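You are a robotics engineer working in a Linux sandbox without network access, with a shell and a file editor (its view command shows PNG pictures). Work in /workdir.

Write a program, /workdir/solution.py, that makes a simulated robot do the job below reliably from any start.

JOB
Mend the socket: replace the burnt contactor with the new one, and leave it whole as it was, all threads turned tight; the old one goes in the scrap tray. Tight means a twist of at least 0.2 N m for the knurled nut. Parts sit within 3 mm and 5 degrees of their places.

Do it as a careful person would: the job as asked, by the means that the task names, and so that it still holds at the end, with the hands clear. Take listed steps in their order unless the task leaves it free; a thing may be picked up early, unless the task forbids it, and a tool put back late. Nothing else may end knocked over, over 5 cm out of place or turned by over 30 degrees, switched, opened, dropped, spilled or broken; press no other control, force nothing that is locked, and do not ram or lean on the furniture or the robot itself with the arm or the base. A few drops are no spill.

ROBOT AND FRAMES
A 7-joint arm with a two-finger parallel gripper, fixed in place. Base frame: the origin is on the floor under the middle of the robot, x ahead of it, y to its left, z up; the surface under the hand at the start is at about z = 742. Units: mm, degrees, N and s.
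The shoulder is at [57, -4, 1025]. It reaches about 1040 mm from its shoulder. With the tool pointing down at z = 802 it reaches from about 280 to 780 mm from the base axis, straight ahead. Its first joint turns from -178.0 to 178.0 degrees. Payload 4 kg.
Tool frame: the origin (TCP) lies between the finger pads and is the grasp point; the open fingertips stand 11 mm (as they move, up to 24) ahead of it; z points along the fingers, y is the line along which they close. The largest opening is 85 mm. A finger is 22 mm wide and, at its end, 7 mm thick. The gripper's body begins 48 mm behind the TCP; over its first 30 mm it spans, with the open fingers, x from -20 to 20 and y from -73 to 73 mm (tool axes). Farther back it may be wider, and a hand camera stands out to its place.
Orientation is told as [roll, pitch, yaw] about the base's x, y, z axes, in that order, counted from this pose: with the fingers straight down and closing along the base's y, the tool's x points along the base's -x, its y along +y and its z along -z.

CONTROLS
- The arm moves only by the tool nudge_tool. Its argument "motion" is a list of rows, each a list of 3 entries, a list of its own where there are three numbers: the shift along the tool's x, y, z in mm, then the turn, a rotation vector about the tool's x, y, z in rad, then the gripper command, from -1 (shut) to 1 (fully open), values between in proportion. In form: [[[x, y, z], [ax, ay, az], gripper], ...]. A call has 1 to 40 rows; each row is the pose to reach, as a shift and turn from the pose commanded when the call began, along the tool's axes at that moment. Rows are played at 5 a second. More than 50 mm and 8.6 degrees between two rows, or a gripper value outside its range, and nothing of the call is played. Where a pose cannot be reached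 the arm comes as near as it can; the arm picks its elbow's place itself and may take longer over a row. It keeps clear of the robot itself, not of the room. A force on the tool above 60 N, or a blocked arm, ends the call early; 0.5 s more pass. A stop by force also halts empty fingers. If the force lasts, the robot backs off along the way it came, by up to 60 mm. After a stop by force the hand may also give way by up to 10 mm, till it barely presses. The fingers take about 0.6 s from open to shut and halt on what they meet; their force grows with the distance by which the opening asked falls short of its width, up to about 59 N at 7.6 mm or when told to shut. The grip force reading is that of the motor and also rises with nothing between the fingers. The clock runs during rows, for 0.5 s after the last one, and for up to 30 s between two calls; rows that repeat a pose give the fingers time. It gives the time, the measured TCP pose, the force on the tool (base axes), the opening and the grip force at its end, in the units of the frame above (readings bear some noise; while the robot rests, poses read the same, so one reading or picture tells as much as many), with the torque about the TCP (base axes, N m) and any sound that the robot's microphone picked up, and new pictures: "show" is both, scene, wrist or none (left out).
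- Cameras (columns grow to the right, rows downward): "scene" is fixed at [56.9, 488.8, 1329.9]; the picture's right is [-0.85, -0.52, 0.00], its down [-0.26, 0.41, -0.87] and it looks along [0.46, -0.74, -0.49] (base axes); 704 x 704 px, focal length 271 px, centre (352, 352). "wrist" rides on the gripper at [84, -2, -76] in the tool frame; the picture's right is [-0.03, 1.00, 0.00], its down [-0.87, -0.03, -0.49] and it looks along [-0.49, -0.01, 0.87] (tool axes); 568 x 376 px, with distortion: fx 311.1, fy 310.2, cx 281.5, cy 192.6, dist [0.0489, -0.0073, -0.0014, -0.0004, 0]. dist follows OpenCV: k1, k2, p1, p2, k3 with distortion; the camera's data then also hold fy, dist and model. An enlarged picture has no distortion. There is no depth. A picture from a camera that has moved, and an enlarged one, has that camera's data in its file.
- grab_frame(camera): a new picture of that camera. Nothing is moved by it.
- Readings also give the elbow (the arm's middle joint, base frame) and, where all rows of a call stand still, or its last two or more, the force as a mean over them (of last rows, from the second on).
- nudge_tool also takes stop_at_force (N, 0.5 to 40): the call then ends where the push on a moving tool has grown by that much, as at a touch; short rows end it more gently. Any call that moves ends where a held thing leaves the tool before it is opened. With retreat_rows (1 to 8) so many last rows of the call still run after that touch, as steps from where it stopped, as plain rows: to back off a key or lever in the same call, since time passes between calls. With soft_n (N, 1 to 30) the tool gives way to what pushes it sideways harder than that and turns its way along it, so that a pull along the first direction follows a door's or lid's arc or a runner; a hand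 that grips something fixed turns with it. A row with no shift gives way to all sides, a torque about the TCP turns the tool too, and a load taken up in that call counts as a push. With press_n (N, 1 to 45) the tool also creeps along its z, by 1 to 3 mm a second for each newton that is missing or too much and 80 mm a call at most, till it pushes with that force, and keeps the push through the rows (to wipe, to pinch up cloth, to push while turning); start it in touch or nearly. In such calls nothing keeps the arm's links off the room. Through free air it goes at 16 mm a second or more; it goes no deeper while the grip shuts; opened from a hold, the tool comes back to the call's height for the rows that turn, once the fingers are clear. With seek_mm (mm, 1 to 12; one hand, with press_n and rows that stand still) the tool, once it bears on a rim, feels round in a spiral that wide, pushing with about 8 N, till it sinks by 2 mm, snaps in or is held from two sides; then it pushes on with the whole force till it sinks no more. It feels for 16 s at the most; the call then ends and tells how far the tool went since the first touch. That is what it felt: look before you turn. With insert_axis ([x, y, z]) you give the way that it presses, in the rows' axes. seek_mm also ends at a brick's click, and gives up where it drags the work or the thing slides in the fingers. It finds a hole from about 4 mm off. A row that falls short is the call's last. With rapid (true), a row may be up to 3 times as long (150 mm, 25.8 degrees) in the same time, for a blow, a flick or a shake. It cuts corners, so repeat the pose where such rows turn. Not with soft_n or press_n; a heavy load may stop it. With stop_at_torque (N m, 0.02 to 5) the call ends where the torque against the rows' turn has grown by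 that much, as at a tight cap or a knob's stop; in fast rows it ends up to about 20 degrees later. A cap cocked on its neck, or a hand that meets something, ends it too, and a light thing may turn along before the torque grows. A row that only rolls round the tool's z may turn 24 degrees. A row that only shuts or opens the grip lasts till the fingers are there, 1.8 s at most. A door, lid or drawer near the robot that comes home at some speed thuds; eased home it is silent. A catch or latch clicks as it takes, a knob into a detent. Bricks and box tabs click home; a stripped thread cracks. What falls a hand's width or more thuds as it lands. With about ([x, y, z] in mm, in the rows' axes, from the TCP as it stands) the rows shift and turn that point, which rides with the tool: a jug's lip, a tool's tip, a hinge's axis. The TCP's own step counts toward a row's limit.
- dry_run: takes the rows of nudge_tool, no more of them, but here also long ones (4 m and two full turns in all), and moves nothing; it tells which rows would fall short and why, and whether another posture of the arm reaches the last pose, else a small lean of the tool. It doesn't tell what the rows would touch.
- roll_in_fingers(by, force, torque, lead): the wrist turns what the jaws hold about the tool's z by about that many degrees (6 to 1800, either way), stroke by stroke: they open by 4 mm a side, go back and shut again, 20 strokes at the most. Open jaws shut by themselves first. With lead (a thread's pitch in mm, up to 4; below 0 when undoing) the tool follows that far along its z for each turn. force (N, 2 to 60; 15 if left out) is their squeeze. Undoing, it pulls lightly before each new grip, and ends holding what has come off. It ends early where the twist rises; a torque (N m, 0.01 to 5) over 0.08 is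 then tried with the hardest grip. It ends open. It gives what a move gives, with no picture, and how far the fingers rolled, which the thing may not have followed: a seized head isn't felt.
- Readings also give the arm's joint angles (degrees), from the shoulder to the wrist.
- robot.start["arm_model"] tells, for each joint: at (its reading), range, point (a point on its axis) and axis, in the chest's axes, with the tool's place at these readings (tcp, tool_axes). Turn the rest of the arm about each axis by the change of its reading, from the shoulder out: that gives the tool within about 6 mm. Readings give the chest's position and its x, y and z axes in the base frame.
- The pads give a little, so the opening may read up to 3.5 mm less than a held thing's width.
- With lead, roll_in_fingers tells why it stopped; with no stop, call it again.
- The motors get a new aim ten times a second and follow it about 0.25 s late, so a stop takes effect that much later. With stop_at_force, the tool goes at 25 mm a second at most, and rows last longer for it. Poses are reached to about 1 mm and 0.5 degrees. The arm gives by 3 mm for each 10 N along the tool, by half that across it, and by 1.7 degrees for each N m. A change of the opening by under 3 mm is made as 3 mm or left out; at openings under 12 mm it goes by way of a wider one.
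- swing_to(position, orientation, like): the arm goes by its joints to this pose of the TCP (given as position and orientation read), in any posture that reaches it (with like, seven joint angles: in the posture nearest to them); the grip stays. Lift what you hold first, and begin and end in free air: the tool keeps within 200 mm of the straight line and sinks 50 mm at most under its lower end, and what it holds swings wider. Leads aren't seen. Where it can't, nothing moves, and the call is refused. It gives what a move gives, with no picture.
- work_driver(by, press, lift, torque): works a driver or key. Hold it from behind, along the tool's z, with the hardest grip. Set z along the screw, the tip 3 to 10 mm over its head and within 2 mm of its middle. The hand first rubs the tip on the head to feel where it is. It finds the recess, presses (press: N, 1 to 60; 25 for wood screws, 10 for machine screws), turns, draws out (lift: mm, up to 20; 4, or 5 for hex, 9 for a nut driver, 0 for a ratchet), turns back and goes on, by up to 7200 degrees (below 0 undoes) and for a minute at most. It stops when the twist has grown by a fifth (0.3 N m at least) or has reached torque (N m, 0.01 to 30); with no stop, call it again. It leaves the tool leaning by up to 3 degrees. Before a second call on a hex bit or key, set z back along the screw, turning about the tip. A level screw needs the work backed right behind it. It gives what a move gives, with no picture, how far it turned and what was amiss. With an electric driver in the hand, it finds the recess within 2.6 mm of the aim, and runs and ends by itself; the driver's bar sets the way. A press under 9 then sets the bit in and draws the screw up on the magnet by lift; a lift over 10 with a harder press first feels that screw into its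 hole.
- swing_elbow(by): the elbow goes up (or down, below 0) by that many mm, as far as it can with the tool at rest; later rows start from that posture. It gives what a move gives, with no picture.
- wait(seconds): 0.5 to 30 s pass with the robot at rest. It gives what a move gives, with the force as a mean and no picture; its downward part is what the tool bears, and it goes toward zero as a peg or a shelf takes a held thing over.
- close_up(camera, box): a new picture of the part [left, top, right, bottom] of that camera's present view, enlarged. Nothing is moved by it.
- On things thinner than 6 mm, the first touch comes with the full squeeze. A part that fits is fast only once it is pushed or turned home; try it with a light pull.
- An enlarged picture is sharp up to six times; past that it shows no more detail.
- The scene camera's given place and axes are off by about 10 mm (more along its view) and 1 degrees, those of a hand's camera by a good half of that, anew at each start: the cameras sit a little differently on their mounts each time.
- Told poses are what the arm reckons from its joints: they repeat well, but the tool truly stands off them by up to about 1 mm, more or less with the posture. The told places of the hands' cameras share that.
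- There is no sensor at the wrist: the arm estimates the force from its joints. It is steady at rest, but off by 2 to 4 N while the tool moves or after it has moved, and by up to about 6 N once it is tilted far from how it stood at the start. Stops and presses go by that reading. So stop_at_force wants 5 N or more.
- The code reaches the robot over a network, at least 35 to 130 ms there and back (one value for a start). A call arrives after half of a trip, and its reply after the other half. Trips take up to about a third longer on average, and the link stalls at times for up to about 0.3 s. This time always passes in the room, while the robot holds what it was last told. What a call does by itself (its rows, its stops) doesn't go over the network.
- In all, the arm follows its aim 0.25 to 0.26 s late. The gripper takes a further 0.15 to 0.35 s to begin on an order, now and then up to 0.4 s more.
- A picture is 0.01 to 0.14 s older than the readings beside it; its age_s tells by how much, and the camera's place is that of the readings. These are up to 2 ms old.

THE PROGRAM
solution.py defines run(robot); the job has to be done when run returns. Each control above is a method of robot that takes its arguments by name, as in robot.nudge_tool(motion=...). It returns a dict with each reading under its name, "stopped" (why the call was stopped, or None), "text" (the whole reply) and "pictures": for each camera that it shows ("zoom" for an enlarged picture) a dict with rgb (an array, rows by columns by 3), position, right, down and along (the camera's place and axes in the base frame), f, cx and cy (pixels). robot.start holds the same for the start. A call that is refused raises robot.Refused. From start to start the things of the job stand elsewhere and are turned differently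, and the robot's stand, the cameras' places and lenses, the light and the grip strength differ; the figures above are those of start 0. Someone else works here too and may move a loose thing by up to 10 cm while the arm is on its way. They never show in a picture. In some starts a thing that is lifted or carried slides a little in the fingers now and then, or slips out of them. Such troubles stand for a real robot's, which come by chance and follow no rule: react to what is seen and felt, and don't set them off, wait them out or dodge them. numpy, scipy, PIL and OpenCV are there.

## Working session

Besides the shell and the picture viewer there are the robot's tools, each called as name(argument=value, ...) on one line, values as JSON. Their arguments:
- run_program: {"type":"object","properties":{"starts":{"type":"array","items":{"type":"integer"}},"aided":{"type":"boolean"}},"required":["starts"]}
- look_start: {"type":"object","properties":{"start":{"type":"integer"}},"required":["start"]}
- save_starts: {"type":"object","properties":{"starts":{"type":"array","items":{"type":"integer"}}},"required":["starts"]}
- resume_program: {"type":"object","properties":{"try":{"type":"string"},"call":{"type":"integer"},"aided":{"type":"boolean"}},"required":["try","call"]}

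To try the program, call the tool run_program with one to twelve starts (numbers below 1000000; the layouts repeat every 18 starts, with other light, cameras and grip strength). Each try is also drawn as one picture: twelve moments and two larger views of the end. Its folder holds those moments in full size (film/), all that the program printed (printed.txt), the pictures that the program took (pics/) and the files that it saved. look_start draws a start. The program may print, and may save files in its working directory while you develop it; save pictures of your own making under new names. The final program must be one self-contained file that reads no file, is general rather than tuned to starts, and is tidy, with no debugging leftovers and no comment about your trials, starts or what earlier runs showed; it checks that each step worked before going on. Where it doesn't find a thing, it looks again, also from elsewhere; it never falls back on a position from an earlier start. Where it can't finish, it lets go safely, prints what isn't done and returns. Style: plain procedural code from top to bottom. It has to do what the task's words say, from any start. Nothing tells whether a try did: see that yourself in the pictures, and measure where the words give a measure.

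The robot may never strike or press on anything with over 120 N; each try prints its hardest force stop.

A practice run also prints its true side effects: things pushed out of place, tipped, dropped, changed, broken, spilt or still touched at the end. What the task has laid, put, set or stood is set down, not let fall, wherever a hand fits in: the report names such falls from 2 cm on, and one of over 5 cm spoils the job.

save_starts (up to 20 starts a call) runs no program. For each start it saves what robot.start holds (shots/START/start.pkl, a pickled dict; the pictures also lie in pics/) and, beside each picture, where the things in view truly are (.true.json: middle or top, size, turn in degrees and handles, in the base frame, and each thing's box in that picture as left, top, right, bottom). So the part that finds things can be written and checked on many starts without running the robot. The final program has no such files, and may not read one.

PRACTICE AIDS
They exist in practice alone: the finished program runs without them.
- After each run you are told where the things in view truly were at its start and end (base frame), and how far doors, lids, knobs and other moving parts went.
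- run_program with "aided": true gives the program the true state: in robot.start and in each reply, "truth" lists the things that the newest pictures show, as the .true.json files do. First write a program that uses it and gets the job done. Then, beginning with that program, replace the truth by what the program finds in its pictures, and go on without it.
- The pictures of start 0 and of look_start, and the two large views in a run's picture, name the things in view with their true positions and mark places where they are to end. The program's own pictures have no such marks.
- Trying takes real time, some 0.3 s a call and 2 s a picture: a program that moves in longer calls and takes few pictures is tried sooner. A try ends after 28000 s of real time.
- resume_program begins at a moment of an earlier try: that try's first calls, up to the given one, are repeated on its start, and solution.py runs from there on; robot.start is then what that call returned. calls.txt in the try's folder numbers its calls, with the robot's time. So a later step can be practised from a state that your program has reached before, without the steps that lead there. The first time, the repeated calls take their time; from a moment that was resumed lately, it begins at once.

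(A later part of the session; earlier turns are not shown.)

```bash
cd /workdir/dev; cat b_vision.py c_motion.py
```

```text
# ---------------------------------------------------------------- pictures

def read_pose(reply):
    return np.array(reply["position"], float), turn("xyz", reply["orientation"]) @ TOOL_DOWN


def told_camera(picture):
    axes = np.column_stack([picture["right"], picture["down"], picture["along"]])
    return np.array(picture["position"], float), Rotation.from_matrix(axes).as_matrix()


def corrected(camera, error):
    return chain(camera, (error[:3], turn_by(error[3:6])))


def project(view, points):
    local = (points - view["camera"][0]) @ view["camera"][1]
    return local[..., :2] / np.maximum(local[..., 2:], 1.0) * view["f"] + view["centre"]


def on_level(view, pixels, height):
    """The points at this height that show at these pixels."""
    flat = (np.atleast_2d(pixels) - view["centre"]) / view["f"]
    rays = np.column_stack([flat, np.ones(len(flat))]) @ view["camera"][1].T
    return view["camera"][0] + rays * (height - view["camera"][0][2]) / np.minimum(rays[:, 2:], -0.05)


def sample(image, pixels):
    """Values of an image at an array of pixels; zero outside it."""
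    grid = pixels.astype(np.float32).reshape(-1, pixels.shape[-2], 2)
    values = cv2.remap(image, grid, None, cv2.INTER_LINEAR)
    return values.reshape(pixels.shape[:-1] + image.shape[2:])


def silhouette(view, points):
    mask = np.zeros(view["image"].shape[:2], np.uint8)
    hull = cv2.convexHull(np.clip(project(view, points), -2e4, 2e4).round().astype(np.int32))
    return cv2.fillConvexPoly(mask, hull, 1) > 0


def make_view(picture, reply):
    """A picture with its corrected camera, the tool's pose, and the pixels free of fingers."""
    told = told_camera(picture)
    view = dict(image=cv2.GaussianBlur(picture["rgb"].astype(np.float32), (0, 0), 0.7),
                told=told, camera=corrected(told, arm["camera error"]), tool=read_pose(reply),
                f=picture["f"], centre=np.array([picture["cx"], picture["cy"]]))
    clear = np.zeros(view["image"].shape[:2], np.float32)
    clear[1:-1, 1:-1] = 1
    for solid in finger_blocks(reply["opening"]):
        clear[silhouette(view, view["tool"][0] + solid @ view["tool"][1].T)] = 0
    view["clear"] = cv2.erode(clear, np.ones((7, 7), np.uint8))
    return view


def pixels_per_mm(view, point):
    return view["f"] / max((point - view["camera"][0]) @ view["camera"][1][:, 2], 30.0)


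def largest_patch(mask, closing):
    """Pixels of the largest connected patch of a mask."""
    mask = cv2.morphologyEx(mask.astype(np.uint8), cv2.MORPH_OPEN, np.ones((3, 3), np.uint8))
    mask = cv2.morphologyEx(mask, cv2.MORPH_CLOSE, np.ones((closing, closing), np.uint8))
    count, labels, stats, _ = cv2.connectedComponentsWithStats(mask)
    if count < 2:
        return np.zeros((0, 2))
    return np.argwhere(labels == 1 + np.argmax(stats[1:, cv2.CC_STAT_AREA]))[:, ::-1].astype(float)


def find_discs(view, around, span, radius, sign):
    """Level discs near a point, lighter (sign 1) or darker (-1) than their ground; best first."""
    cell = radius / 6
    offsets = steps(span + 2.2 * radius, cell)
    points = around + lattice(offsets, offsets, [0]).reshape(len(offsets), len(offsets), 3)
    pixels = project(view, points)
    disc = (np.hypot(*np.mgrid[-13:14, -13:14]) < 6).astype(np.float32)
    match = sign * cv2.matchTemplate(sample(view["image"], pixels)[..., 0],
                                     cv2.GaussianBlur(disc, (0, 0), 1.2), cv2.TM_CCOEFF_NORMED)
    seen = cv2.erode(sample(view["clear"], pixels), np.ones((17, 17), np.uint8))[13:-13, 13:-13]
    peaks = (match == cv2.dilate(match, np.ones((13, 13), np.uint8))) & (match > 0.75) & (seen > 0.9)
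    found = []
    for row, column in np.argwhere(peaks[1:-1, 1:-1]) + 1:
        shift = [peak_offset(*match[row, column - 1:column + 2]),
                 peak_offset(*match[row - 1:row + 2, column]), 0]
        found.append((match[row, column], points[row + 13, column + 13] + cell * np.array(shift)))
    return [point for _, point in sorted(found, key=lambda item: -item[0])]


def peak_offset(before, peak, after):
    return np.clip(0.5 * (before - after) / np.minimum(before - 2 * peak + after, -1e-6), -1, 1)


# ---------------------------------------------------------------- fitting a model to pictures

def hidden(shape, points, eye, also_behind):
    """Which of these points have the part between them and an eye, or else right behind them."""
    result = np.zeros(len(points), bool)
    for planes in PLANES[shape]:
        slope = (eye - points) @ planes[:, :3].T + 1e-9
        share = -(points @ planes[:, :3].T + planes[:, 3] + 0.03) / slope
        enter, leave = np.where(slope < 0, share, -np.inf).max(1), np.where(slope > 0, share, np.inf).min(1)
        result |= (enter < leave) & ((leave > 0) | also_behind)
    return result


def visible_edges(view, shape, pose):
    eye = pose[1].T @ (view["camera"][0] - pose[0]) / world["scale"]
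    return np.vstack([table[shape][~hidden(shape, table[shape][:, :3], eye, table is OUTLINES)]
                      for table in (CREASES, OUTLINES) if shape in table])


def colour_fits(view, part, points, rotation):
    """For each of several places: has the picture this part's colours there?"""
    pixels = project(view, points[:, None] + placed((0, rotation), COLOUR_SPOTS[part["shape"]]))
    seen = sample(view["clear"], pixels)[..., None] + 1e-6
    colours = sample(view["image"], pixels) * seen
    red, green, blue = (colours[:, :4].sum(1) / seen[:, :4].sum(1) + 1).T
    if part["shape"] == "bridge":
        return (blue > 1.35 * red) & (blue > 1.1 * green)
    if part["shape"] == "contactor":
        scorched = colours[:, 4:, 0].sum(1) / seen[:, 4:, 0].sum(1) < 0.65 * red
        sight = view["camera"][0] - points
        top_shows = sight @ rotation[:, 2] > 0.55 * np.linalg.norm(sight, axis=1)
        return (red > 1.05 * green) & (green > 1.45 * blue) & (~top_shows | (scorched == part["burnt"]))
    grey = (red > 0.8 * green) & (red < 1.35 * green) & (red > 0.85 * blue) & (red < 1.7 * blue)
    return grey & (green < 110 if part["shape"] == "pusher" else green > 50)


def edge_field(view, blur):
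    """How clearly and which way the picture's edges run, as vectors at twice their angle."""
    sigma = max(0.5, blur)
    smooth = cv2.GaussianBlur(np.log(view["image"] + 25), (0, 0), sigma)
    across, down = (cv2.Sobel(smooth, cv2.CV_32F, *way, scale=sigma / 8) for way in ((1, 0), (0, 1)))
    weight = view["clear"] / ((across ** 2 + down ** 2).sum(2) + 0.04 ** 2)
    return np.dstack([(down ** 2 - across ** 2).sum(2), -2 * (across * down).sum(2)]) * weight[..., None]


def edge_scores(view, field, shape, points, rotation):
    """For each of several places: how well do the part's edges run along the picture's?"""
    edges = visible_edges(view, shape, (points.mean(0), rotation))
    spots = points[:, None] + placed((0, rotation), edges[:, :3])
    pixels = project(view, spots)
    x, y = np.moveaxis(project(view, spots + edges[:, 3:] @ rotation.T) - pixels, 2, 0)
    seen = sample(field, pixels)
    return ((seen[..., 0] * (x * x - y * y) + seen[..., 1] * 2 * x * y) / (x * x + y * y + 1e-9)).mean(1)


def guess_poses(views, part, trials, spacing, count):
    """Of many trials, each some places with one rotation, the few unlike poses that match best."""
    shape, scored, best = part["shape"], [], []
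    fields = [edge_field(view, 0.5 * spacing * pixels_per_mm(view, trials[0][0].mean(0))) for view in views]
    for points, rotation in trials:
        points = points[np.mean([colour_fits(view, part, points, rotation) for view in views], axis=0) > 0.5]
        if len(points):
            scores = sum(edge_scores(view, field, shape, points, rotation) for view, field in zip(views, fields))
            scored += [(scores[i], points[i], rotation) for i in np.argsort(-scores)[:30]]
    for _, point, rotation in sorted(scored, key=lambda item: -item[0]):
        marks = placed((point, rotation), corners(shape))
        if all(np.linalg.norm(marks[:, None] - placed(pose, corners(shape)), axis=2).min(1).max() > 2 * spacing
               for pose in best):
            best.append((point, rotation))
            if len(best) == count:
                break
    return best


def match_edges(view, shape, pose, span):
    """Model points, their normals in the picture, the nearby picture edges, and which are real."""
    edges = visible_edges(view, shape, pose)
    edges = edges[sample(view["clear"], project(view, placed(pose, edges[:, :3]))) > 0.9]
    if not len(edges):
        return edges[:, :3], np.zeros((0, 2)), np.zeros((0, 2)), np.zeros(0, bool)
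    spots = placed(pose, edges[:, :3])
    pixels = project(view, spots)
    along = project(view, spots + 0.1 * edges[:, 3:] @ pose[1].T) - pixels
    along /= np.linalg.norm(along, axis=1, keepdims=True) + 1e-9
    normals = along[:, ::-1] * [1, -1]
    reach = max(2.5, span * pixels_per_mm(view, spots.mean(0)))
    offsets = steps(reach + 1.5, 0.5)
    across = pixels[:, None] + offsets[:, None] * normals[:, None]
    profile = 25 + np.mean([sample(view["image"], across + shift * along[:, None]) for shift in range(-2, 3)], axis=0)
    profile /= profile.mean((1, 2), keepdims=True)
    slope = np.linalg.norm(profile[:, 4:] - profile[:, :-4], axis=2)
    inner, offsets = slope[:, 1:-1], offsets[3:-3]
    peaks = (inner >= slope[:, :-2]) & (inner >= slope[:, 2:]) & (sample(view["clear"], across)[:, 3:-3] > 0.5)
    merit = peaks * inner / (inner + 0.25) * np.exp(-(offsets / reach) ** 2)
    rows, best = np.arange(len(edges)), merit.argmax(1)
    shift = offsets[best] + 0.5 * peak_offset(*(slope[rows, best + i] for i in range(3)))
    return edges[:, :3], normals, pixels + shift[:, None] * normals, peaks[rows, best] & (inner[rows, best] > 0.06)


def fit_pose(views, shape, guess, slack):
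    """Pull a pose onto the pictures' edges. Gives it, and the share of the edges that agree."""
    def pose_at(change):
        return guess[0] + change[:3], turn_by(change[3:]) @ guess[1]

    def misses(change):
        pose = pose_at(change)
        return np.concatenate([((project(view, placed(pose, points)) - found) * normals).sum(1)
                               for view, (points, normals, found, _) in zip(views, matches)])

    change, prior = np.zeros(6), np.diag(1 / np.array(slack, float) ** 2)
    zoom = pixels_per_mm(views[-1], guess[0])
    for span in (2.0, 1.4, 1.0, 0.7, 0.5):
        matches = [match_edges(view, shape, pose_at(change), span) for view in views]
        real = np.concatenate([match[3] for match in matches])
        if real.sum() < 20:
            return guess, 0.0
        for _ in range(3):
            miss = misses(change)
            slopes = np.column_stack([(misses(change + nudge) - miss) / 0.01 for nudge in 0.01 * np.eye(6)])
            weighted = slopes.T * real * 0.5 / (1 + (miss / max(0.6, 0.3 * span * zoom)) ** 2)
            change = change - np.linalg.solve(weighted @ slopes + prior, weighted @ miss + prior @ change)
    agree = real & (np.abs(misses(change)) < max(0.9, 0.35 * zoom))
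    in_full = sum(len(visible_edges(view, shape, pose_at(change))) for view in views)
    return pose_at(change), float(agree.sum() / max(len(agree), 0.4 * in_full))


def best_pose(view, part, points, rotations, spacing, slack):
    """The part's pose near one of these places and turns, and its quality from 0 to 1."""
    best = None, 0.0
    for guess in guess_poses([view], part, [(points, rotation) for rotation in rotations], spacing, 3):
        pose, quality = fit_pose([view], part["shape"], guess, slack)
        if quality > best[1] + 0.02 and colour_fits(view, part, pose[0][None], pose[1])[0]:
            best = pose, quality
    return best


# ---------------------------------------------------------------- moving the hand

def upright(yaw):
    return turn("z", yaw) @ TOOL_DOWN


def bearing(point):
    return heading(point - SHOULDER)


def polar(way, radius, height):
    return at_height(SHOULDER + turn("z", way) @ [radius, 0, 0], height)


def wrist_angle(pose):
    return (heading(pose[1][:, 1]) - 90 - bearing(pose[0])) % 360


def headroom(pose):
    """How far the hand can rise from a pose before the arm is stretched."""
    wrist = pose[0] - HAND_LENGTH * pose[1][:, 2] - SHOULDER
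    spare = ARM_LENGTH ** 2 - wrist[0] ** 2 - wrist[1] ** 2
    return np.sign(spare) * np.sqrt(abs(spare)) - wrist[2]


def in_reach(pose):
    """Can the arm take this pose with its elbow up and its wrist away from its limits?"""
    wrist = pose[0] - HAND_LENGTH * pose[1][:, 2] - SHOULDER
    span = np.linalg.norm(wrist)
    if not 270 < span < ARM_LENGTH:
        return False
    sag = np.arccos((span ** 2 + FOREARM ** 2 - UPPER_ARM ** 2) / (2 * span * FOREARM)) - np.arcsin(wrist[2] / span)
    hand = turn("yz", [90 + np.degrees(sag), heading(wrist)]).T @ pose[1]
    roll = heading(-hand[2]) % 360
    return (lean(hand) < 110 and abs(heading(hand[:, 2])) < 85
            and WRIST_RANGE[0] < roll < WRIST_RANGE[1] and abs(roll - wrist_angle(pose)) < 120
            and WRIST_RANGE[0] < wrist_angle(pose) < WRIST_RANGE[1])


def over(pose, by):
    return raised(pose, max(0.0, min(by, headroom(pose))))


def hand_pose():
    return read_pose(arm["reply"])


def holding():
    return arm["reply"]["opening"] > arm["opening"] + 2.5


def play(robot, poses, **options):
    """Send the tool through these poses. False if it was stopped on the way."""
    start, rows, last = arm["aim"], [], np.zeros(3)
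    for pose in poses:
        shift, rotation = chain(inverse(start), pose)
        vector = Rotation.from_matrix(rotation).as_rotvec()
        if vector @ last < -1:
            vector *= 1 - 2 * np.pi / np.linalg.norm(vector)
        rows.append([shift.tolist(), vector.tolist(), arm["opening"] / 42.5 - 1])
        last = vector
    arm["reply"] = robot.nudge_tool(motion=rows, **options)
    arm["aim"] = poses[-1]
    if not arm["reply"]["stopped"]:
        return True
    arm["aim"], arm["aim exact"] = hand_pose(), False
    if "row's line" in arm["reply"]["text"]:
        way = poses[-1][0] - start[0]
        arm["aim"] = start[0] + way * ((hand_pose()[0] - start[0]) @ way) / (way @ way + 1e-9), start[1]
    return False


def straight(start, goal, step, swivel=8.0):
    """Poses on the straight way to a goal, turning the way round that the wrist allows."""
    way = goal[0] - start[0]
    yaw = wrist_angle(goal) - wrist_angle(start) + wrap(bearing(goal[0]) - bearing(start[0]))
    tilt = Rotation.from_matrix((turn("z", yaw) @ start[1]).T @ goal[1]).as_rotvec(degrees=True)
    if np.linalg.norm(tilt) + np.linalg.norm(way[:2]) + np.linalg.norm(start[1][:2, 2]) > 1e-4:
        swivel = min(swivel, 8.5)
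    count = int(max(1, np.ceil((abs(yaw) + np.linalg.norm(tilt)) / swivel), np.ceil(np.linalg.norm(way) / step)))
    return [(start[0] + share * way, turn("z", share * yaw) @ start[1] @ turn_by(share * tilt))
            for share in np.arange(1, count + 1) / count]


def follow(robot, poses, **options):
    return all(play(robot, poses[first:first + 40], **options) for first in range(0, len(poses), 40))


def move(robot, goal, step=30.0, swivel=8.0, **options):
    return follow(robot, straight(arm["aim"], goal, step, swivel), **options)


def ease(robot):
    """Stop pushing or pulling: aim at the height that the hand has."""
    move(robot, raised(arm["aim"], hand_pose()[0][2] - arm["aim"][0][2]))


def grip(robot, opening):
    opening = float(np.clip(opening, 0, 85))
    if abs(opening - arm["opening"]) > 0.5:
        arm["opening"] = opening
        play(robot, [arm["aim"]])


def swing(robot, pose, like):
    """Go to a pose by the joints. This also makes the commanded pose known again after a stop."""
    orientation = Rotation.from_matrix(pose[1] @ TOOL_DOWN).as_euler("xyz", degrees=True)
    try:
        arm["reply"] = robot.swing_to(position=pose[0].tolist(), orientation=orientation.tolist(), like=list(like))
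    except robot.Refused:
        return
    arm["aim exact"] = not arm["reply"]["stopped"]
    arm["aim"] = pose if arm["aim exact"] else hand_pose()


def upright_box(points):
    """The upright box round some points: its middle, axes and half sizes in plan, and its top."""
    middle, size, yaw = cv2.minAreaRect(points[:, :2].astype(np.float32))
    return np.array(middle), turn("z", yaw)[:2, :2], np.array(size) / 2, points[:, 2].max()


def obstacles(apart_from=None):
    """A box round each thing that is known to stand on the bench."""
    things = [placed(world["board"], lattice(xs, ys, [top])) for xs, ys, top in BOARD_BLOCKS]
    things += [placed(part["pose"], solid) for part in world["parts"] for solid in SOLIDS[part["shape"]]
               if part["pose"] and part is not apart_from]
    if "tray" in world:
        (middle, rotation), (x, y) = world["tray"], world["tray half size"]
        walls = [lattice([side * x, side * (x - TRAY_WALL)], [-y, y], [TRAY_HEIGHT]) for side in (-1, 1)]
        walls += [lattice([-x, x], [side * y, side * (y - TRAY_WALL)], [TRAY_HEIGHT]) for side in (-1, 1)]
        things += [middle + points @ rotation.T for points in walls + [block(x, y, TRAY_FLOOR)]]
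    return [upright_box(points) for points in things]


def ground(boxes, points, margin):
    """The height of the highest thing under each point or within a margin of it."""
    heights = np.full(points.shape[:-1], world["bench"])
    for middle, axes, half, top in boxes:
        inside = (np.abs((points[..., :2] - middle) @ axes) < half + margin).all(-1)
        heights = np.where(inside, np.maximum(heights, top), heights)
    return heights


def gap_under(boxes, pose, tool_points, margin, floor=0.0):
    """How far points that ride with the tool stay over the ground, taken as a floor high at least."""
    points = pose[0] + tool_points @ pose[1].T
    return (points[:, 2] - np.maximum(ground(boxes, points, margin), world["bench"] + floor)).min()


def passing_heights(poses):
    """For each pose, the height at which the hand and its load pass over everything."""
    load = [filled(placed(part["hold"], solid), 7) for part in world["parts"] if part["hold"]
            for solid in SOLIDS[part["shape"]]]
    boxes, points = obstacles(), np.vstack([hand_points(arm["reply"]["opening"])] + load)
    return np.array([pose[0][2] + 8 - gap_under(boxes, pose, points, 9, TRAY_HEIGHT) for pose in poses])


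def righted(pose):
    """A hand that leans far, stood upright and within easy reach."""
    if pose[1][2, 2] < -0.86:
        return pose
    way = bearing(pose[0])
    return polar(way, min(flat_distance(pose[0], SHOULDER), 660), pose[0][2]), upright(way + wrist_angle(pose))


def route(start, goal, step):
    """Poses that lead over whatever is in the way to above a goal. A load is kept low."""
    stops = [start, righted(start), righted(goal), goal]
    poses = [start] + [pose for first, second in zip(stops, stops[1:]) if first is not second
                       for pose in straight(first, second, step)]
    heights = np.array([pose[0][2] for pose in poses])
    if holding():
        heights[1:-1] = world["bench"]
    if "board" in world:
        heights = np.maximum(heights, passing_heights(poses))
    apart = np.abs(np.subtract.outer(np.arange(len(poses)), np.arange(len(poses))))
    heights = (heights - step * np.maximum(apart - 1, 0)).max(1)
    poses = [raised(pose, min(height - pose[0][2], max(headroom(pose), 0))) for pose, height in zip(poses, heights)]
    return [pose for first, second in zip([start] + poses, poses) for pose in straight(first, second, 1.5 * step, 8.5)]


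def travel(robot, goal):
    """Go to a pose in free air. It ends early if a held part leaves the fingers."""
    start, loaded = arm["aim"], holding()
    step, went = 14 if loaded else 30, True
    if flat_distance(start[0], goal[0]) > 12 or np.abs(goal[1] - start[1]).max() > 0.2:
        went = follow(robot, route(start, goal, step))
        if went and not arm["aim exact"]:
            swing(robot, arm["aim"], arm["reply"]["joint angles"])
    if not (went and move(robot, goal, step)) and holding() == loaded:
        raise GiveUp("the arm was stopped on its way: " + str(arm["reply"]["stopped"]))


def shoot(robot, points, margin):
    """A picture from the hand's camera, enlarged to these points and a margin round them."""
    lens = dict(arm["lens"], camera=corrected(chain(hand_pose(), arm["mount"]), arm["camera error"]))
    pixels, size = project(lens, points), lens["size"]
    pad = margin * pixels_per_mm(lens, points.mean(0))
    low, high = np.clip(pixels.min(0) - pad, 0, size), np.clip(pixels.max(0) + pad, 0, size)
    half = size / 2 * np.clip(((high - low) / size).max(), 0.2, 1)
    middle = np.clip((low + high) / 2, half, size - half)
    box = np.concatenate([middle - half, middle + half]).round().astype(int).tolist()
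    return make_view(robot.close_up(camera="wrist", box=box)["pictures"]["zoom"], arm["reply"])


def survey_pose(point):
    """The hand high up and tilted, so that its camera looks straight down past the fingers at a point."""
    way, radius = bearing(point), np.clip(flat_distance(point, SHOULDER) - 90, 400, 680)
    return polar(way, radius, BENCH_ABOUT + 350), turn("xyz", [0, 30, way + 180]) @ TOOL_DOWN


def survey(robot, point, span):
    travel(robot, survey_pose(point))
    grip(robot, 85)
    return shoot(robot, point[None], span)


def wake(robot):
    """Take over the state of the arm and of its camera."""
    picture, tool = robot.start["pictures"]["wrist"], read_pose(robot.start)
    arm.update({"reply": robot.start, "aim": tool, "aim exact": False, "opening": 85.0,
                "camera error": np.zeros(6), "mount": chain(inverse(tool), told_camera(picture)),
                "lens": dict(f=picture["f"], centre=np.array([picture["cx"], picture["cy"]]),
                             size=np.array(picture["rgb"].shape[1::-1], float))})
    world.clear()
    world.update(scale=1.0, parts=[])
```

```bash
cd /workdir/dev; cat d_find.py
```

```text
# ---------------------------------------------------------------- finding the socket

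def nut_pair(view):
    """The tops of two bright discs with the blue bridge between them and green board beside."""
    for left, right in combinations(find_discs(view, at_height(view["camera"][0], BENCH_ABOUT + 95), 400, 12.5, 1), 2):
        if not 70 < np.linalg.norm(right - left) < 104:
            continue
        if wrap(bearing(left) - bearing(right)) < 0:
            left, right = right, left
        pose = (left + right) / 2 - NUT_TOP * UP, turn("z", heading(right - left))
        bridge, board = (np.median(sample(view["image"], project(view, placed(pose, spots))), axis=0) for spots in
                         (lattice(steps(12, 2), [0], [FIN_TOP]), lattice(steps(70, 14), [-45, 45], [0])))
        if bridge[2] > 1.3 * bridge[0] and board.argmax() == 1:
            return left, right
    return None


def socket_marks(fit):
    """The holes in the nuts' tops, then the gold pads.

    fit holds the camera's error (6), the board's place (3) and yaw, the scale, and how far each
    nut stands over its seat.
    """
    nut_tops = [[-STUD_X, 0, NUT_TOP + fit[11]], [STUD_X, 0, NUT_TOP + fit[12]]]
    return fit[6:9] + fit[10] * np.vstack([nut_tops, GOLD_PADS]) @ turn("z", fit[9]).T


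def fit_socket(views, guess, fin_top=None):
    """Fit the socket and the camera's error to several views. Gives the fit and how many marks agree.

    Pictures cannot tell the socket's height from the camera's; the felt top of the fins does.
    """
    def misses(fit):
        marks = socket_marks(fit)
        seen = [(project(dict(view, camera=corrected(view["told"], fit)), marks[which]) - pixels).ravel() / 0.3
                for view, which, pixels in sightings]
        height = arm["mount"][1][2] @ fit[:3] if fin_top is None else fit[8] + FIN_TOP * fit[10] - fin_top
        return np.concatenate(seen + [fit[:6] / [6, 6, 8, 0.7, 0.7, 0.7],
                                      (fit - guess)[6:] / [20, 20, 20, 5, 0.1, 3, 3], [height / 0.1]])

    fit = guess
    for span, count in ((22, 2), (5, 2), (2.5, None), (1.5, None)):
        sightings = []
        for view in views:
            view["camera"] = corrected(view["told"], fit)
            found = [find_discs(view, mark, span, *((3.0 * fit[10], -1) if index < 2 else (1.1 * fit[10], 1)))
                     for index, mark in enumerate(socket_marks(fit)[:count])]
            which = [index for index, discs in enumerate(found) if discs]
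            if which:
                sightings.append((view, which, project(view, np.array([found[index][0] for index in which]))))
        fit = least_squares(misses, fit, loss="soft_l1", f_scale=2, x_scale="jac").x
    return fit, int((np.abs(misses(fit)[:-14]).reshape(-1, 2).max(1) < 3).sum())


def adopt(fit):
    arm["camera error"] = fit[:6]
    world.update(board=(fit[6:9], turn("z", fit[9])), scale=fit[10], bench=fit[8] - BOARD_HEIGHT * fit[10])


def find_socket(robot):
    """Find the socket, measure it and the camera from all round, and feel its height."""
    ahead = bearing(hand_pose()[0])
    swing(robot, survey_pose(polar(ahead, 590, 0)), [ahead, 45, 0, 75, 0, 60, 0])
    for radius, side in [(radius, side) for radius in (590, 720, 490) for side in (0, -30, 30, 60, -60, -90, 90)]:
        tops = nut_pair(survey(robot, polar(np.clip(ahead + side, -160, 160), radius, BENCH_ABOUT), 600))
        if tops:
            break
    else:
        raise GiveUp("the socket is nowhere in sight")
    middle, across = np.mean(tops, axis=0), tops[1] - tops[0]
    fit = np.concatenate([np.zeros(6), middle - NUT_TOP * UP, [heading(across), np.linalg.norm(across) / 86, 0, 0]])
    way, radius = bearing(middle), min(flat_distance(middle, SHOULDER), 660)
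    views = []
    for angles in ((60, 150, 240, 330), (285, 195, 105)):
        for nearer, height, angle in [(70, 265, 180)] + [(0, 200, angle) for angle in angles]:
            travel(robot, (polar(way, radius - nearer, BENCH_ABOUT + height), upright(way + angle)))
            views.append(shoot(robot, socket_marks(fit), 22))
        fit, agreeing = fit_socket(views, fit)
        if agreeing >= 40:
            break
    else:
        raise GiveUp("the views of the socket do not agree")
    adopt(fit)

    on_fins = placed(world["board"], [0, 0, FIN_TOP]) + tip_reach(0) * UP, upright(fit[9])
    move(robot, over(on_fins, 40))
    views.append(shoot(robot, socket_marks(fit), 12))
    grip(robot, 0)
    move(robot, raised(on_fins, -25), step=2.5, stop_at_force=6)
    move(robot, raised(arm["aim"], 3))
    if move(robot, raised(on_fins, -28), step=1, stop_at_force=6):
        raise GiveUp("the fingers did not meet the bridge")
    fit, _ = fit_socket(views, fit, hand_pose()[0][2] - tip_reach(0))
    adopt(fit)
    move(robot, over(on_fins, 40))


def home(part):
    """A part's pose in the socket."""
    return placed(world["board"], [part["x"], 0, SHAPES[part["shape"]]["seat"]]), world["board"][1]


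# ---------------------------------------------------------------- finding the tray and free room

def bench_places(first):
    """Places from which to look over the whole bench, the nearest to a point first."""
    places = placed(world["board"], lattice(steps(400, 200), [-260, -100, 60], [-BOARD_HEIGHT]))
    return [at_height(first, world["bench"])] + sorted(places, key=lambda place: flat_distance(place, first))


def tray_cells(view, around):
    """A grid on the bench; which cells are red from foot to rim height; which are in plain view."""
    red, green, blue = np.moveaxis(view["image"], 2, 0)
    pixels = largest_patch((red > 2.1 * green) & (red > 1.8 * blue) & (red > 25), 9).astype(np.int32)
    mask = np.zeros_like(view["clear"])
    if len(pixels):
        cv2.fillConvexPoly(mask, cv2.convexHull(pixels), 1.0)
    foot = at_height(around, world["bench"]) + patch(240, 1).reshape(481, 481, 3)
    low, high = project(view, foot), project(view, foot + TRAY_HEIGHT * UP)
    return [foot] + [sample(image, low) * sample(image, high) > 0.5 for image in (mask, view["clear"])]


def see_tray(view, around):
    """Note the red tray's place if its whole outline shows near a point."""
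    foot, red, _ = tray_cells(view, around)
    cells = largest_patch(red, 7)
    if len(cells) < 4000:
        return False
    middle, (length, width), yaw = cv2.minAreaRect(cells.astype(np.float32))
    if length < width:
        length, width, yaw = width, length, yaw + 90
    if not (100 < length < 150 and 1.15 < length / width < 1.5 and len(cells) > 0.88 * length * width):
        return False
    world.update({"tray": (foot[0, 0] + [*middle, 0], turn("z", yaw)), "tray half size": np.array([length, width]) / 2})
    return True


def inside_tray(points):
    """How far points lie within the tray's outline."""
    return (world["tray half size"] - np.abs((points - world["tray"][0]) @ world["tray"][1])[..., :2]).min(-1)


def tray_in_place(robot, part):
    """Looking past a held part: does the tray still stand where it was seen?"""
    view = shoot(robot, world["tray"][0][None], 600)
    view["clear"][silhouette(view, placed(held_pose(part), corners(part["shape"])))] = 0
    foot, red, seen = tray_cells(view, world["tray"][0])
    expected = inside_tray(foot) > 0
    return (seen & expected & red).sum() > 0.7 * (seen & (expected | red)).sum()


def find_tray(robot):
    first = world["tray"][0] if "tray" in world else placed(world["board"], [200, 0, 0])
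    for place in bench_places(first):
        if see_tray(survey(robot, place, 200), place):
            return
    raise GiveUp("the scrap tray is nowhere in sight")


def look_over_mat(robot):
    """Note which cells of the mat before and beside the board are bare."""
    view = survey(robot, placed(world["board"], [0, -170, -BOARD_HEIGHT]), 600)
    xs, ys = steps(360, 3), np.arange(-400, 0, 3)
    points = placed(world["board"], lattice(xs, ys, [-BOARD_HEIGHT])).reshape(len(ys), len(xs), 3)
    pixels = project(view, points)
    colour, bare = np.log(sample(view["image"], pixels) + 20), sample(view["clear"], pixels) > 0.5
    tint = colour - colour.mean(2, keepdims=True)
    mat_tint = np.median(tint[bare & (flat_distance(points, view["camera"][0]) < 160)], axis=0)
    bare &= np.linalg.norm(tint - mat_tint, axis=2) < 0.17
    bare &= cv2.morphologyEx(colour.mean(2), cv2.MORPH_GRADIENT, np.ones((3, 3), np.uint8)) < 0.2
    world["mat"] = points, bare


def free_spots(part):
    """A few points on the bare mat, near the socket and with room all round; the best first."""
    points, bare = world["mat"]
    bare = bare & (ground(obstacles(part), points, 3) == world["bench"])
    room = cv2.distanceTransform(np.pad(bare, 1).astype(np.uint8), cv2.DIST_L2, 5)[1:-1, 1:-1] * 3
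    merit = np.minimum(room, 90) - 0.1 * flat_distance(points, home(part)[0])
    usable = room > max(SHAPES[part["shape"]]["size"][0] / 2 + 10, 42)
    usable &= np.abs(flat_distance(points, SHOULDER) - 500) < 160
    spots = []
    while usable.any() and len(spots) < 8:
        spots.append(points[usable][merit[usable].argmax()])
        usable &= flat_distance(points, spots[-1]) > 60
    return spots


# ---------------------------------------------------------------- finding a part

def see_part(robot, part, guess):
    """From where the hand is, look for a part lying flat near a pose. Notes its pose if it is there."""
    shape, level, yaw = part["shape"], guess[0][2], heading(guess[1][:, 0])
    view = shoot(robot, placed(guess, corners(shape)), 22)
    for reach, spacing, turning in ((5, 1, 4), (24, 2, 40)):
        rotations = [turn("z", yaw + angle) for angle in steps(turning * (shape != "nut"), 2 * spacing)]
        pose, quality = best_pose(view, part, guess[0] + patch(reach, spacing), rotations, spacing, FREE)
        if quality > 0.6 and lean(pose[1]) < 4 and abs(pose[0][2] - level) < 3:
            flat = on_level(view, project(view, pose[0]), level)[0], turn("z", heading(pose[1][:, 0]))
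            flat, flat_quality = fit_pose([view], shape, flat, RESTING)
            part["pose"] = flat if flat_quality > quality - 0.1 else pose
            return True
    return False


def look_at(robot, part):
    """Bring the open hand over a part that was left lying flat, and see that it is still there."""
    grasp = plan_grasp(part)
    if not grasp:
        return False
    travel(robot, backed(grasp["pose"], 55))
    grip(robot, 85)
    return see_part(robot, part, part["pose"])


def lying_trials(part, points, spacing, slants=(0,)):
    """The part with its middle over each point, on each of its faces and turned every way."""
    shape, size = part["shape"], SHAPES[part["shape"]]["size"]
    points = np.column_stack([points[:, :2], ground(obstacles(part), points, -4.5)])
    trials = []
    for roll, pitch, slant in [(roll, 0, slant) for roll in (0, 180) for slant in slants] + [(90, 0, 0), (0, 90, 0)]:
        if (pitch and shape != "contactor") or (roll == 180 and shape == "frame"):
            continue
        period = 360 if roll == 90 or pitch else SHAPES[shape]["repeat"]
        for yaw, way in product(np.arange(0, period, 150 * spacing / size[0]), range(0, 360, 60 if slant else 360)):
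            rotation = turn_by(turn("z", way) @ [slant, 0, 0]) @ turn("xyz", [roll, pitch, yaw])
            trials.append(stood_on(shape, points, rotation))
    return trials


def any_pose(views, part, point):
    """The pose near a point, however the part lies or leans, that suits these views best."""
    shape, chance = part["shape"], np.random.default_rng(0)
    guesses = guess_poses(views, part, lying_trials(part, point + patch(25, 5), 5, (0, 25)), 5, 16)
    fits = [fit_pose(views, shape, guess, FREE) for guess in guesses[:6]]
    for spacing, spread, count in ((5, 14, 14), (4, 10, 12), (3, 7, 10), (2, 4, 8), (1.3, 2, 6)):
        trials = []
        for guess in guesses:
            middles = middle_of(shape, guess) + spacing * lattice(steps(1, 1), steps(1, 1), steps(2, 1))
            for rotation in turn_by(np.vstack([np.zeros(3), chance.normal(0, spread, (16, 3))])) @ guess[1]:
                trials.append((middles - middle_of(shape, (0, rotation)), rotation))
        guesses = guess_poses(views, part, trials, spacing, count) if trials else []
    fits += [fit_pose(views, shape, guess, FREE) for guess in guesses]
    for pose, _ in sorted(fits, key=lambda fit: -fit[1])[:1]:
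        fits += [fit_pose(views, shape, turned_in_place(shape, pose, turn("xz", angles)), FREE)
                 for angles in ((180, 0), (0, 90), (180, 90))]
    return max(fits, key=lambda fit: fit[1], default=(None, 0.0))


def views_round(robot, point, span):
    """Pictures of a point from three sides."""
    views = []
    for wrist in (180, 60, 300):
        rotation = upright(bearing(point) + wrist)
        camera, axes = chain((0, rotation), arm["mount"])
        spot = point - 260 * axes[:, 2] - camera
        travel(robot, (polar(bearing(spot), np.clip(flat_distance(spot, SHOULDER), 300, 670), spot[2]), rotation))
        grip(robot, 85)
        views.append(shoot(robot, point[None], span))
    return views


def is_another(part, pose):
    """Is a like part known to lie there?"""
    return any(other is not part and other["shape"] == part["shape"] and other["pose"] is not None
               and flat_distance(middle_of(part["shape"], pose), middle_of(part["shape"], other["pose"])) < 12
               for other in world["parts"])


def look_round(robot, part, point):
    """Look at a point from all round. Notes the part's pose if it lies there in any way."""
    shape = part["shape"]
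    views = views_round(robot, point, SHAPES[shape]["size"][0] / 2 + 30)
    pose, quality = any_pose(views, part, point)
    if part["pose"]:
        as_left = fit_pose(views, shape, part["pose"], FREE)
        if as_left[1] > max(quality - 0.12, 0.6):
            pose, quality = as_left
    if quality < 0.6 or is_another(part, pose):
        return False
    if shape == "frame" and lean(pose[1]) > 90:      # its two faces are alike
        pose = turned_in_place(shape, pose, turn("x", 180))
    part["pose"] = pose
    return True


def sightings(view, part, place):
    """The few points near a place where a picture from above may show the part; the likeliest first."""
    shape, points = part["shape"], []
    guesses = guess_poses([view], part, lying_trials(part, place + patch(150, 3), 3), 3, 24)
    fits = [fit_pose([view], shape, guess, [5, 5, 3, 3, 3, 5]) for guess in guesses if not is_another(part, guess)]
    for pose, quality in sorted(fits, key=lambda fit: -fit[1]):
        if quality > 0.4 and all(flat_distance(middle_of(shape, pose), point) > 25 for point in points):
            points.append(middle_of(shape, pose))
    return points[:3]


def locate(robot, part):
    """Find a part: where it was last seen, or else anywhere on the bench."""
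    if part["pose"]:
        part["last seen"] = middle_of(part["shape"], part["pose"])
        if (lean(part["pose"][1]) < 4 and look_at(robot, part)) or look_round(robot, part, part["last seen"]):
            return
    part["pose"] = None
    tried = []
    for place in bench_places(part["last seen"]):
        for point in sightings(survey(robot, place, 150), part, place):
            if all(flat_distance(point, other) > 12 for other in tried):
                tried.append(point)
                if look_round(robot, part, point):
                    return
    raise GiveUp("the %s is nowhere in sight" % part["name"])
```

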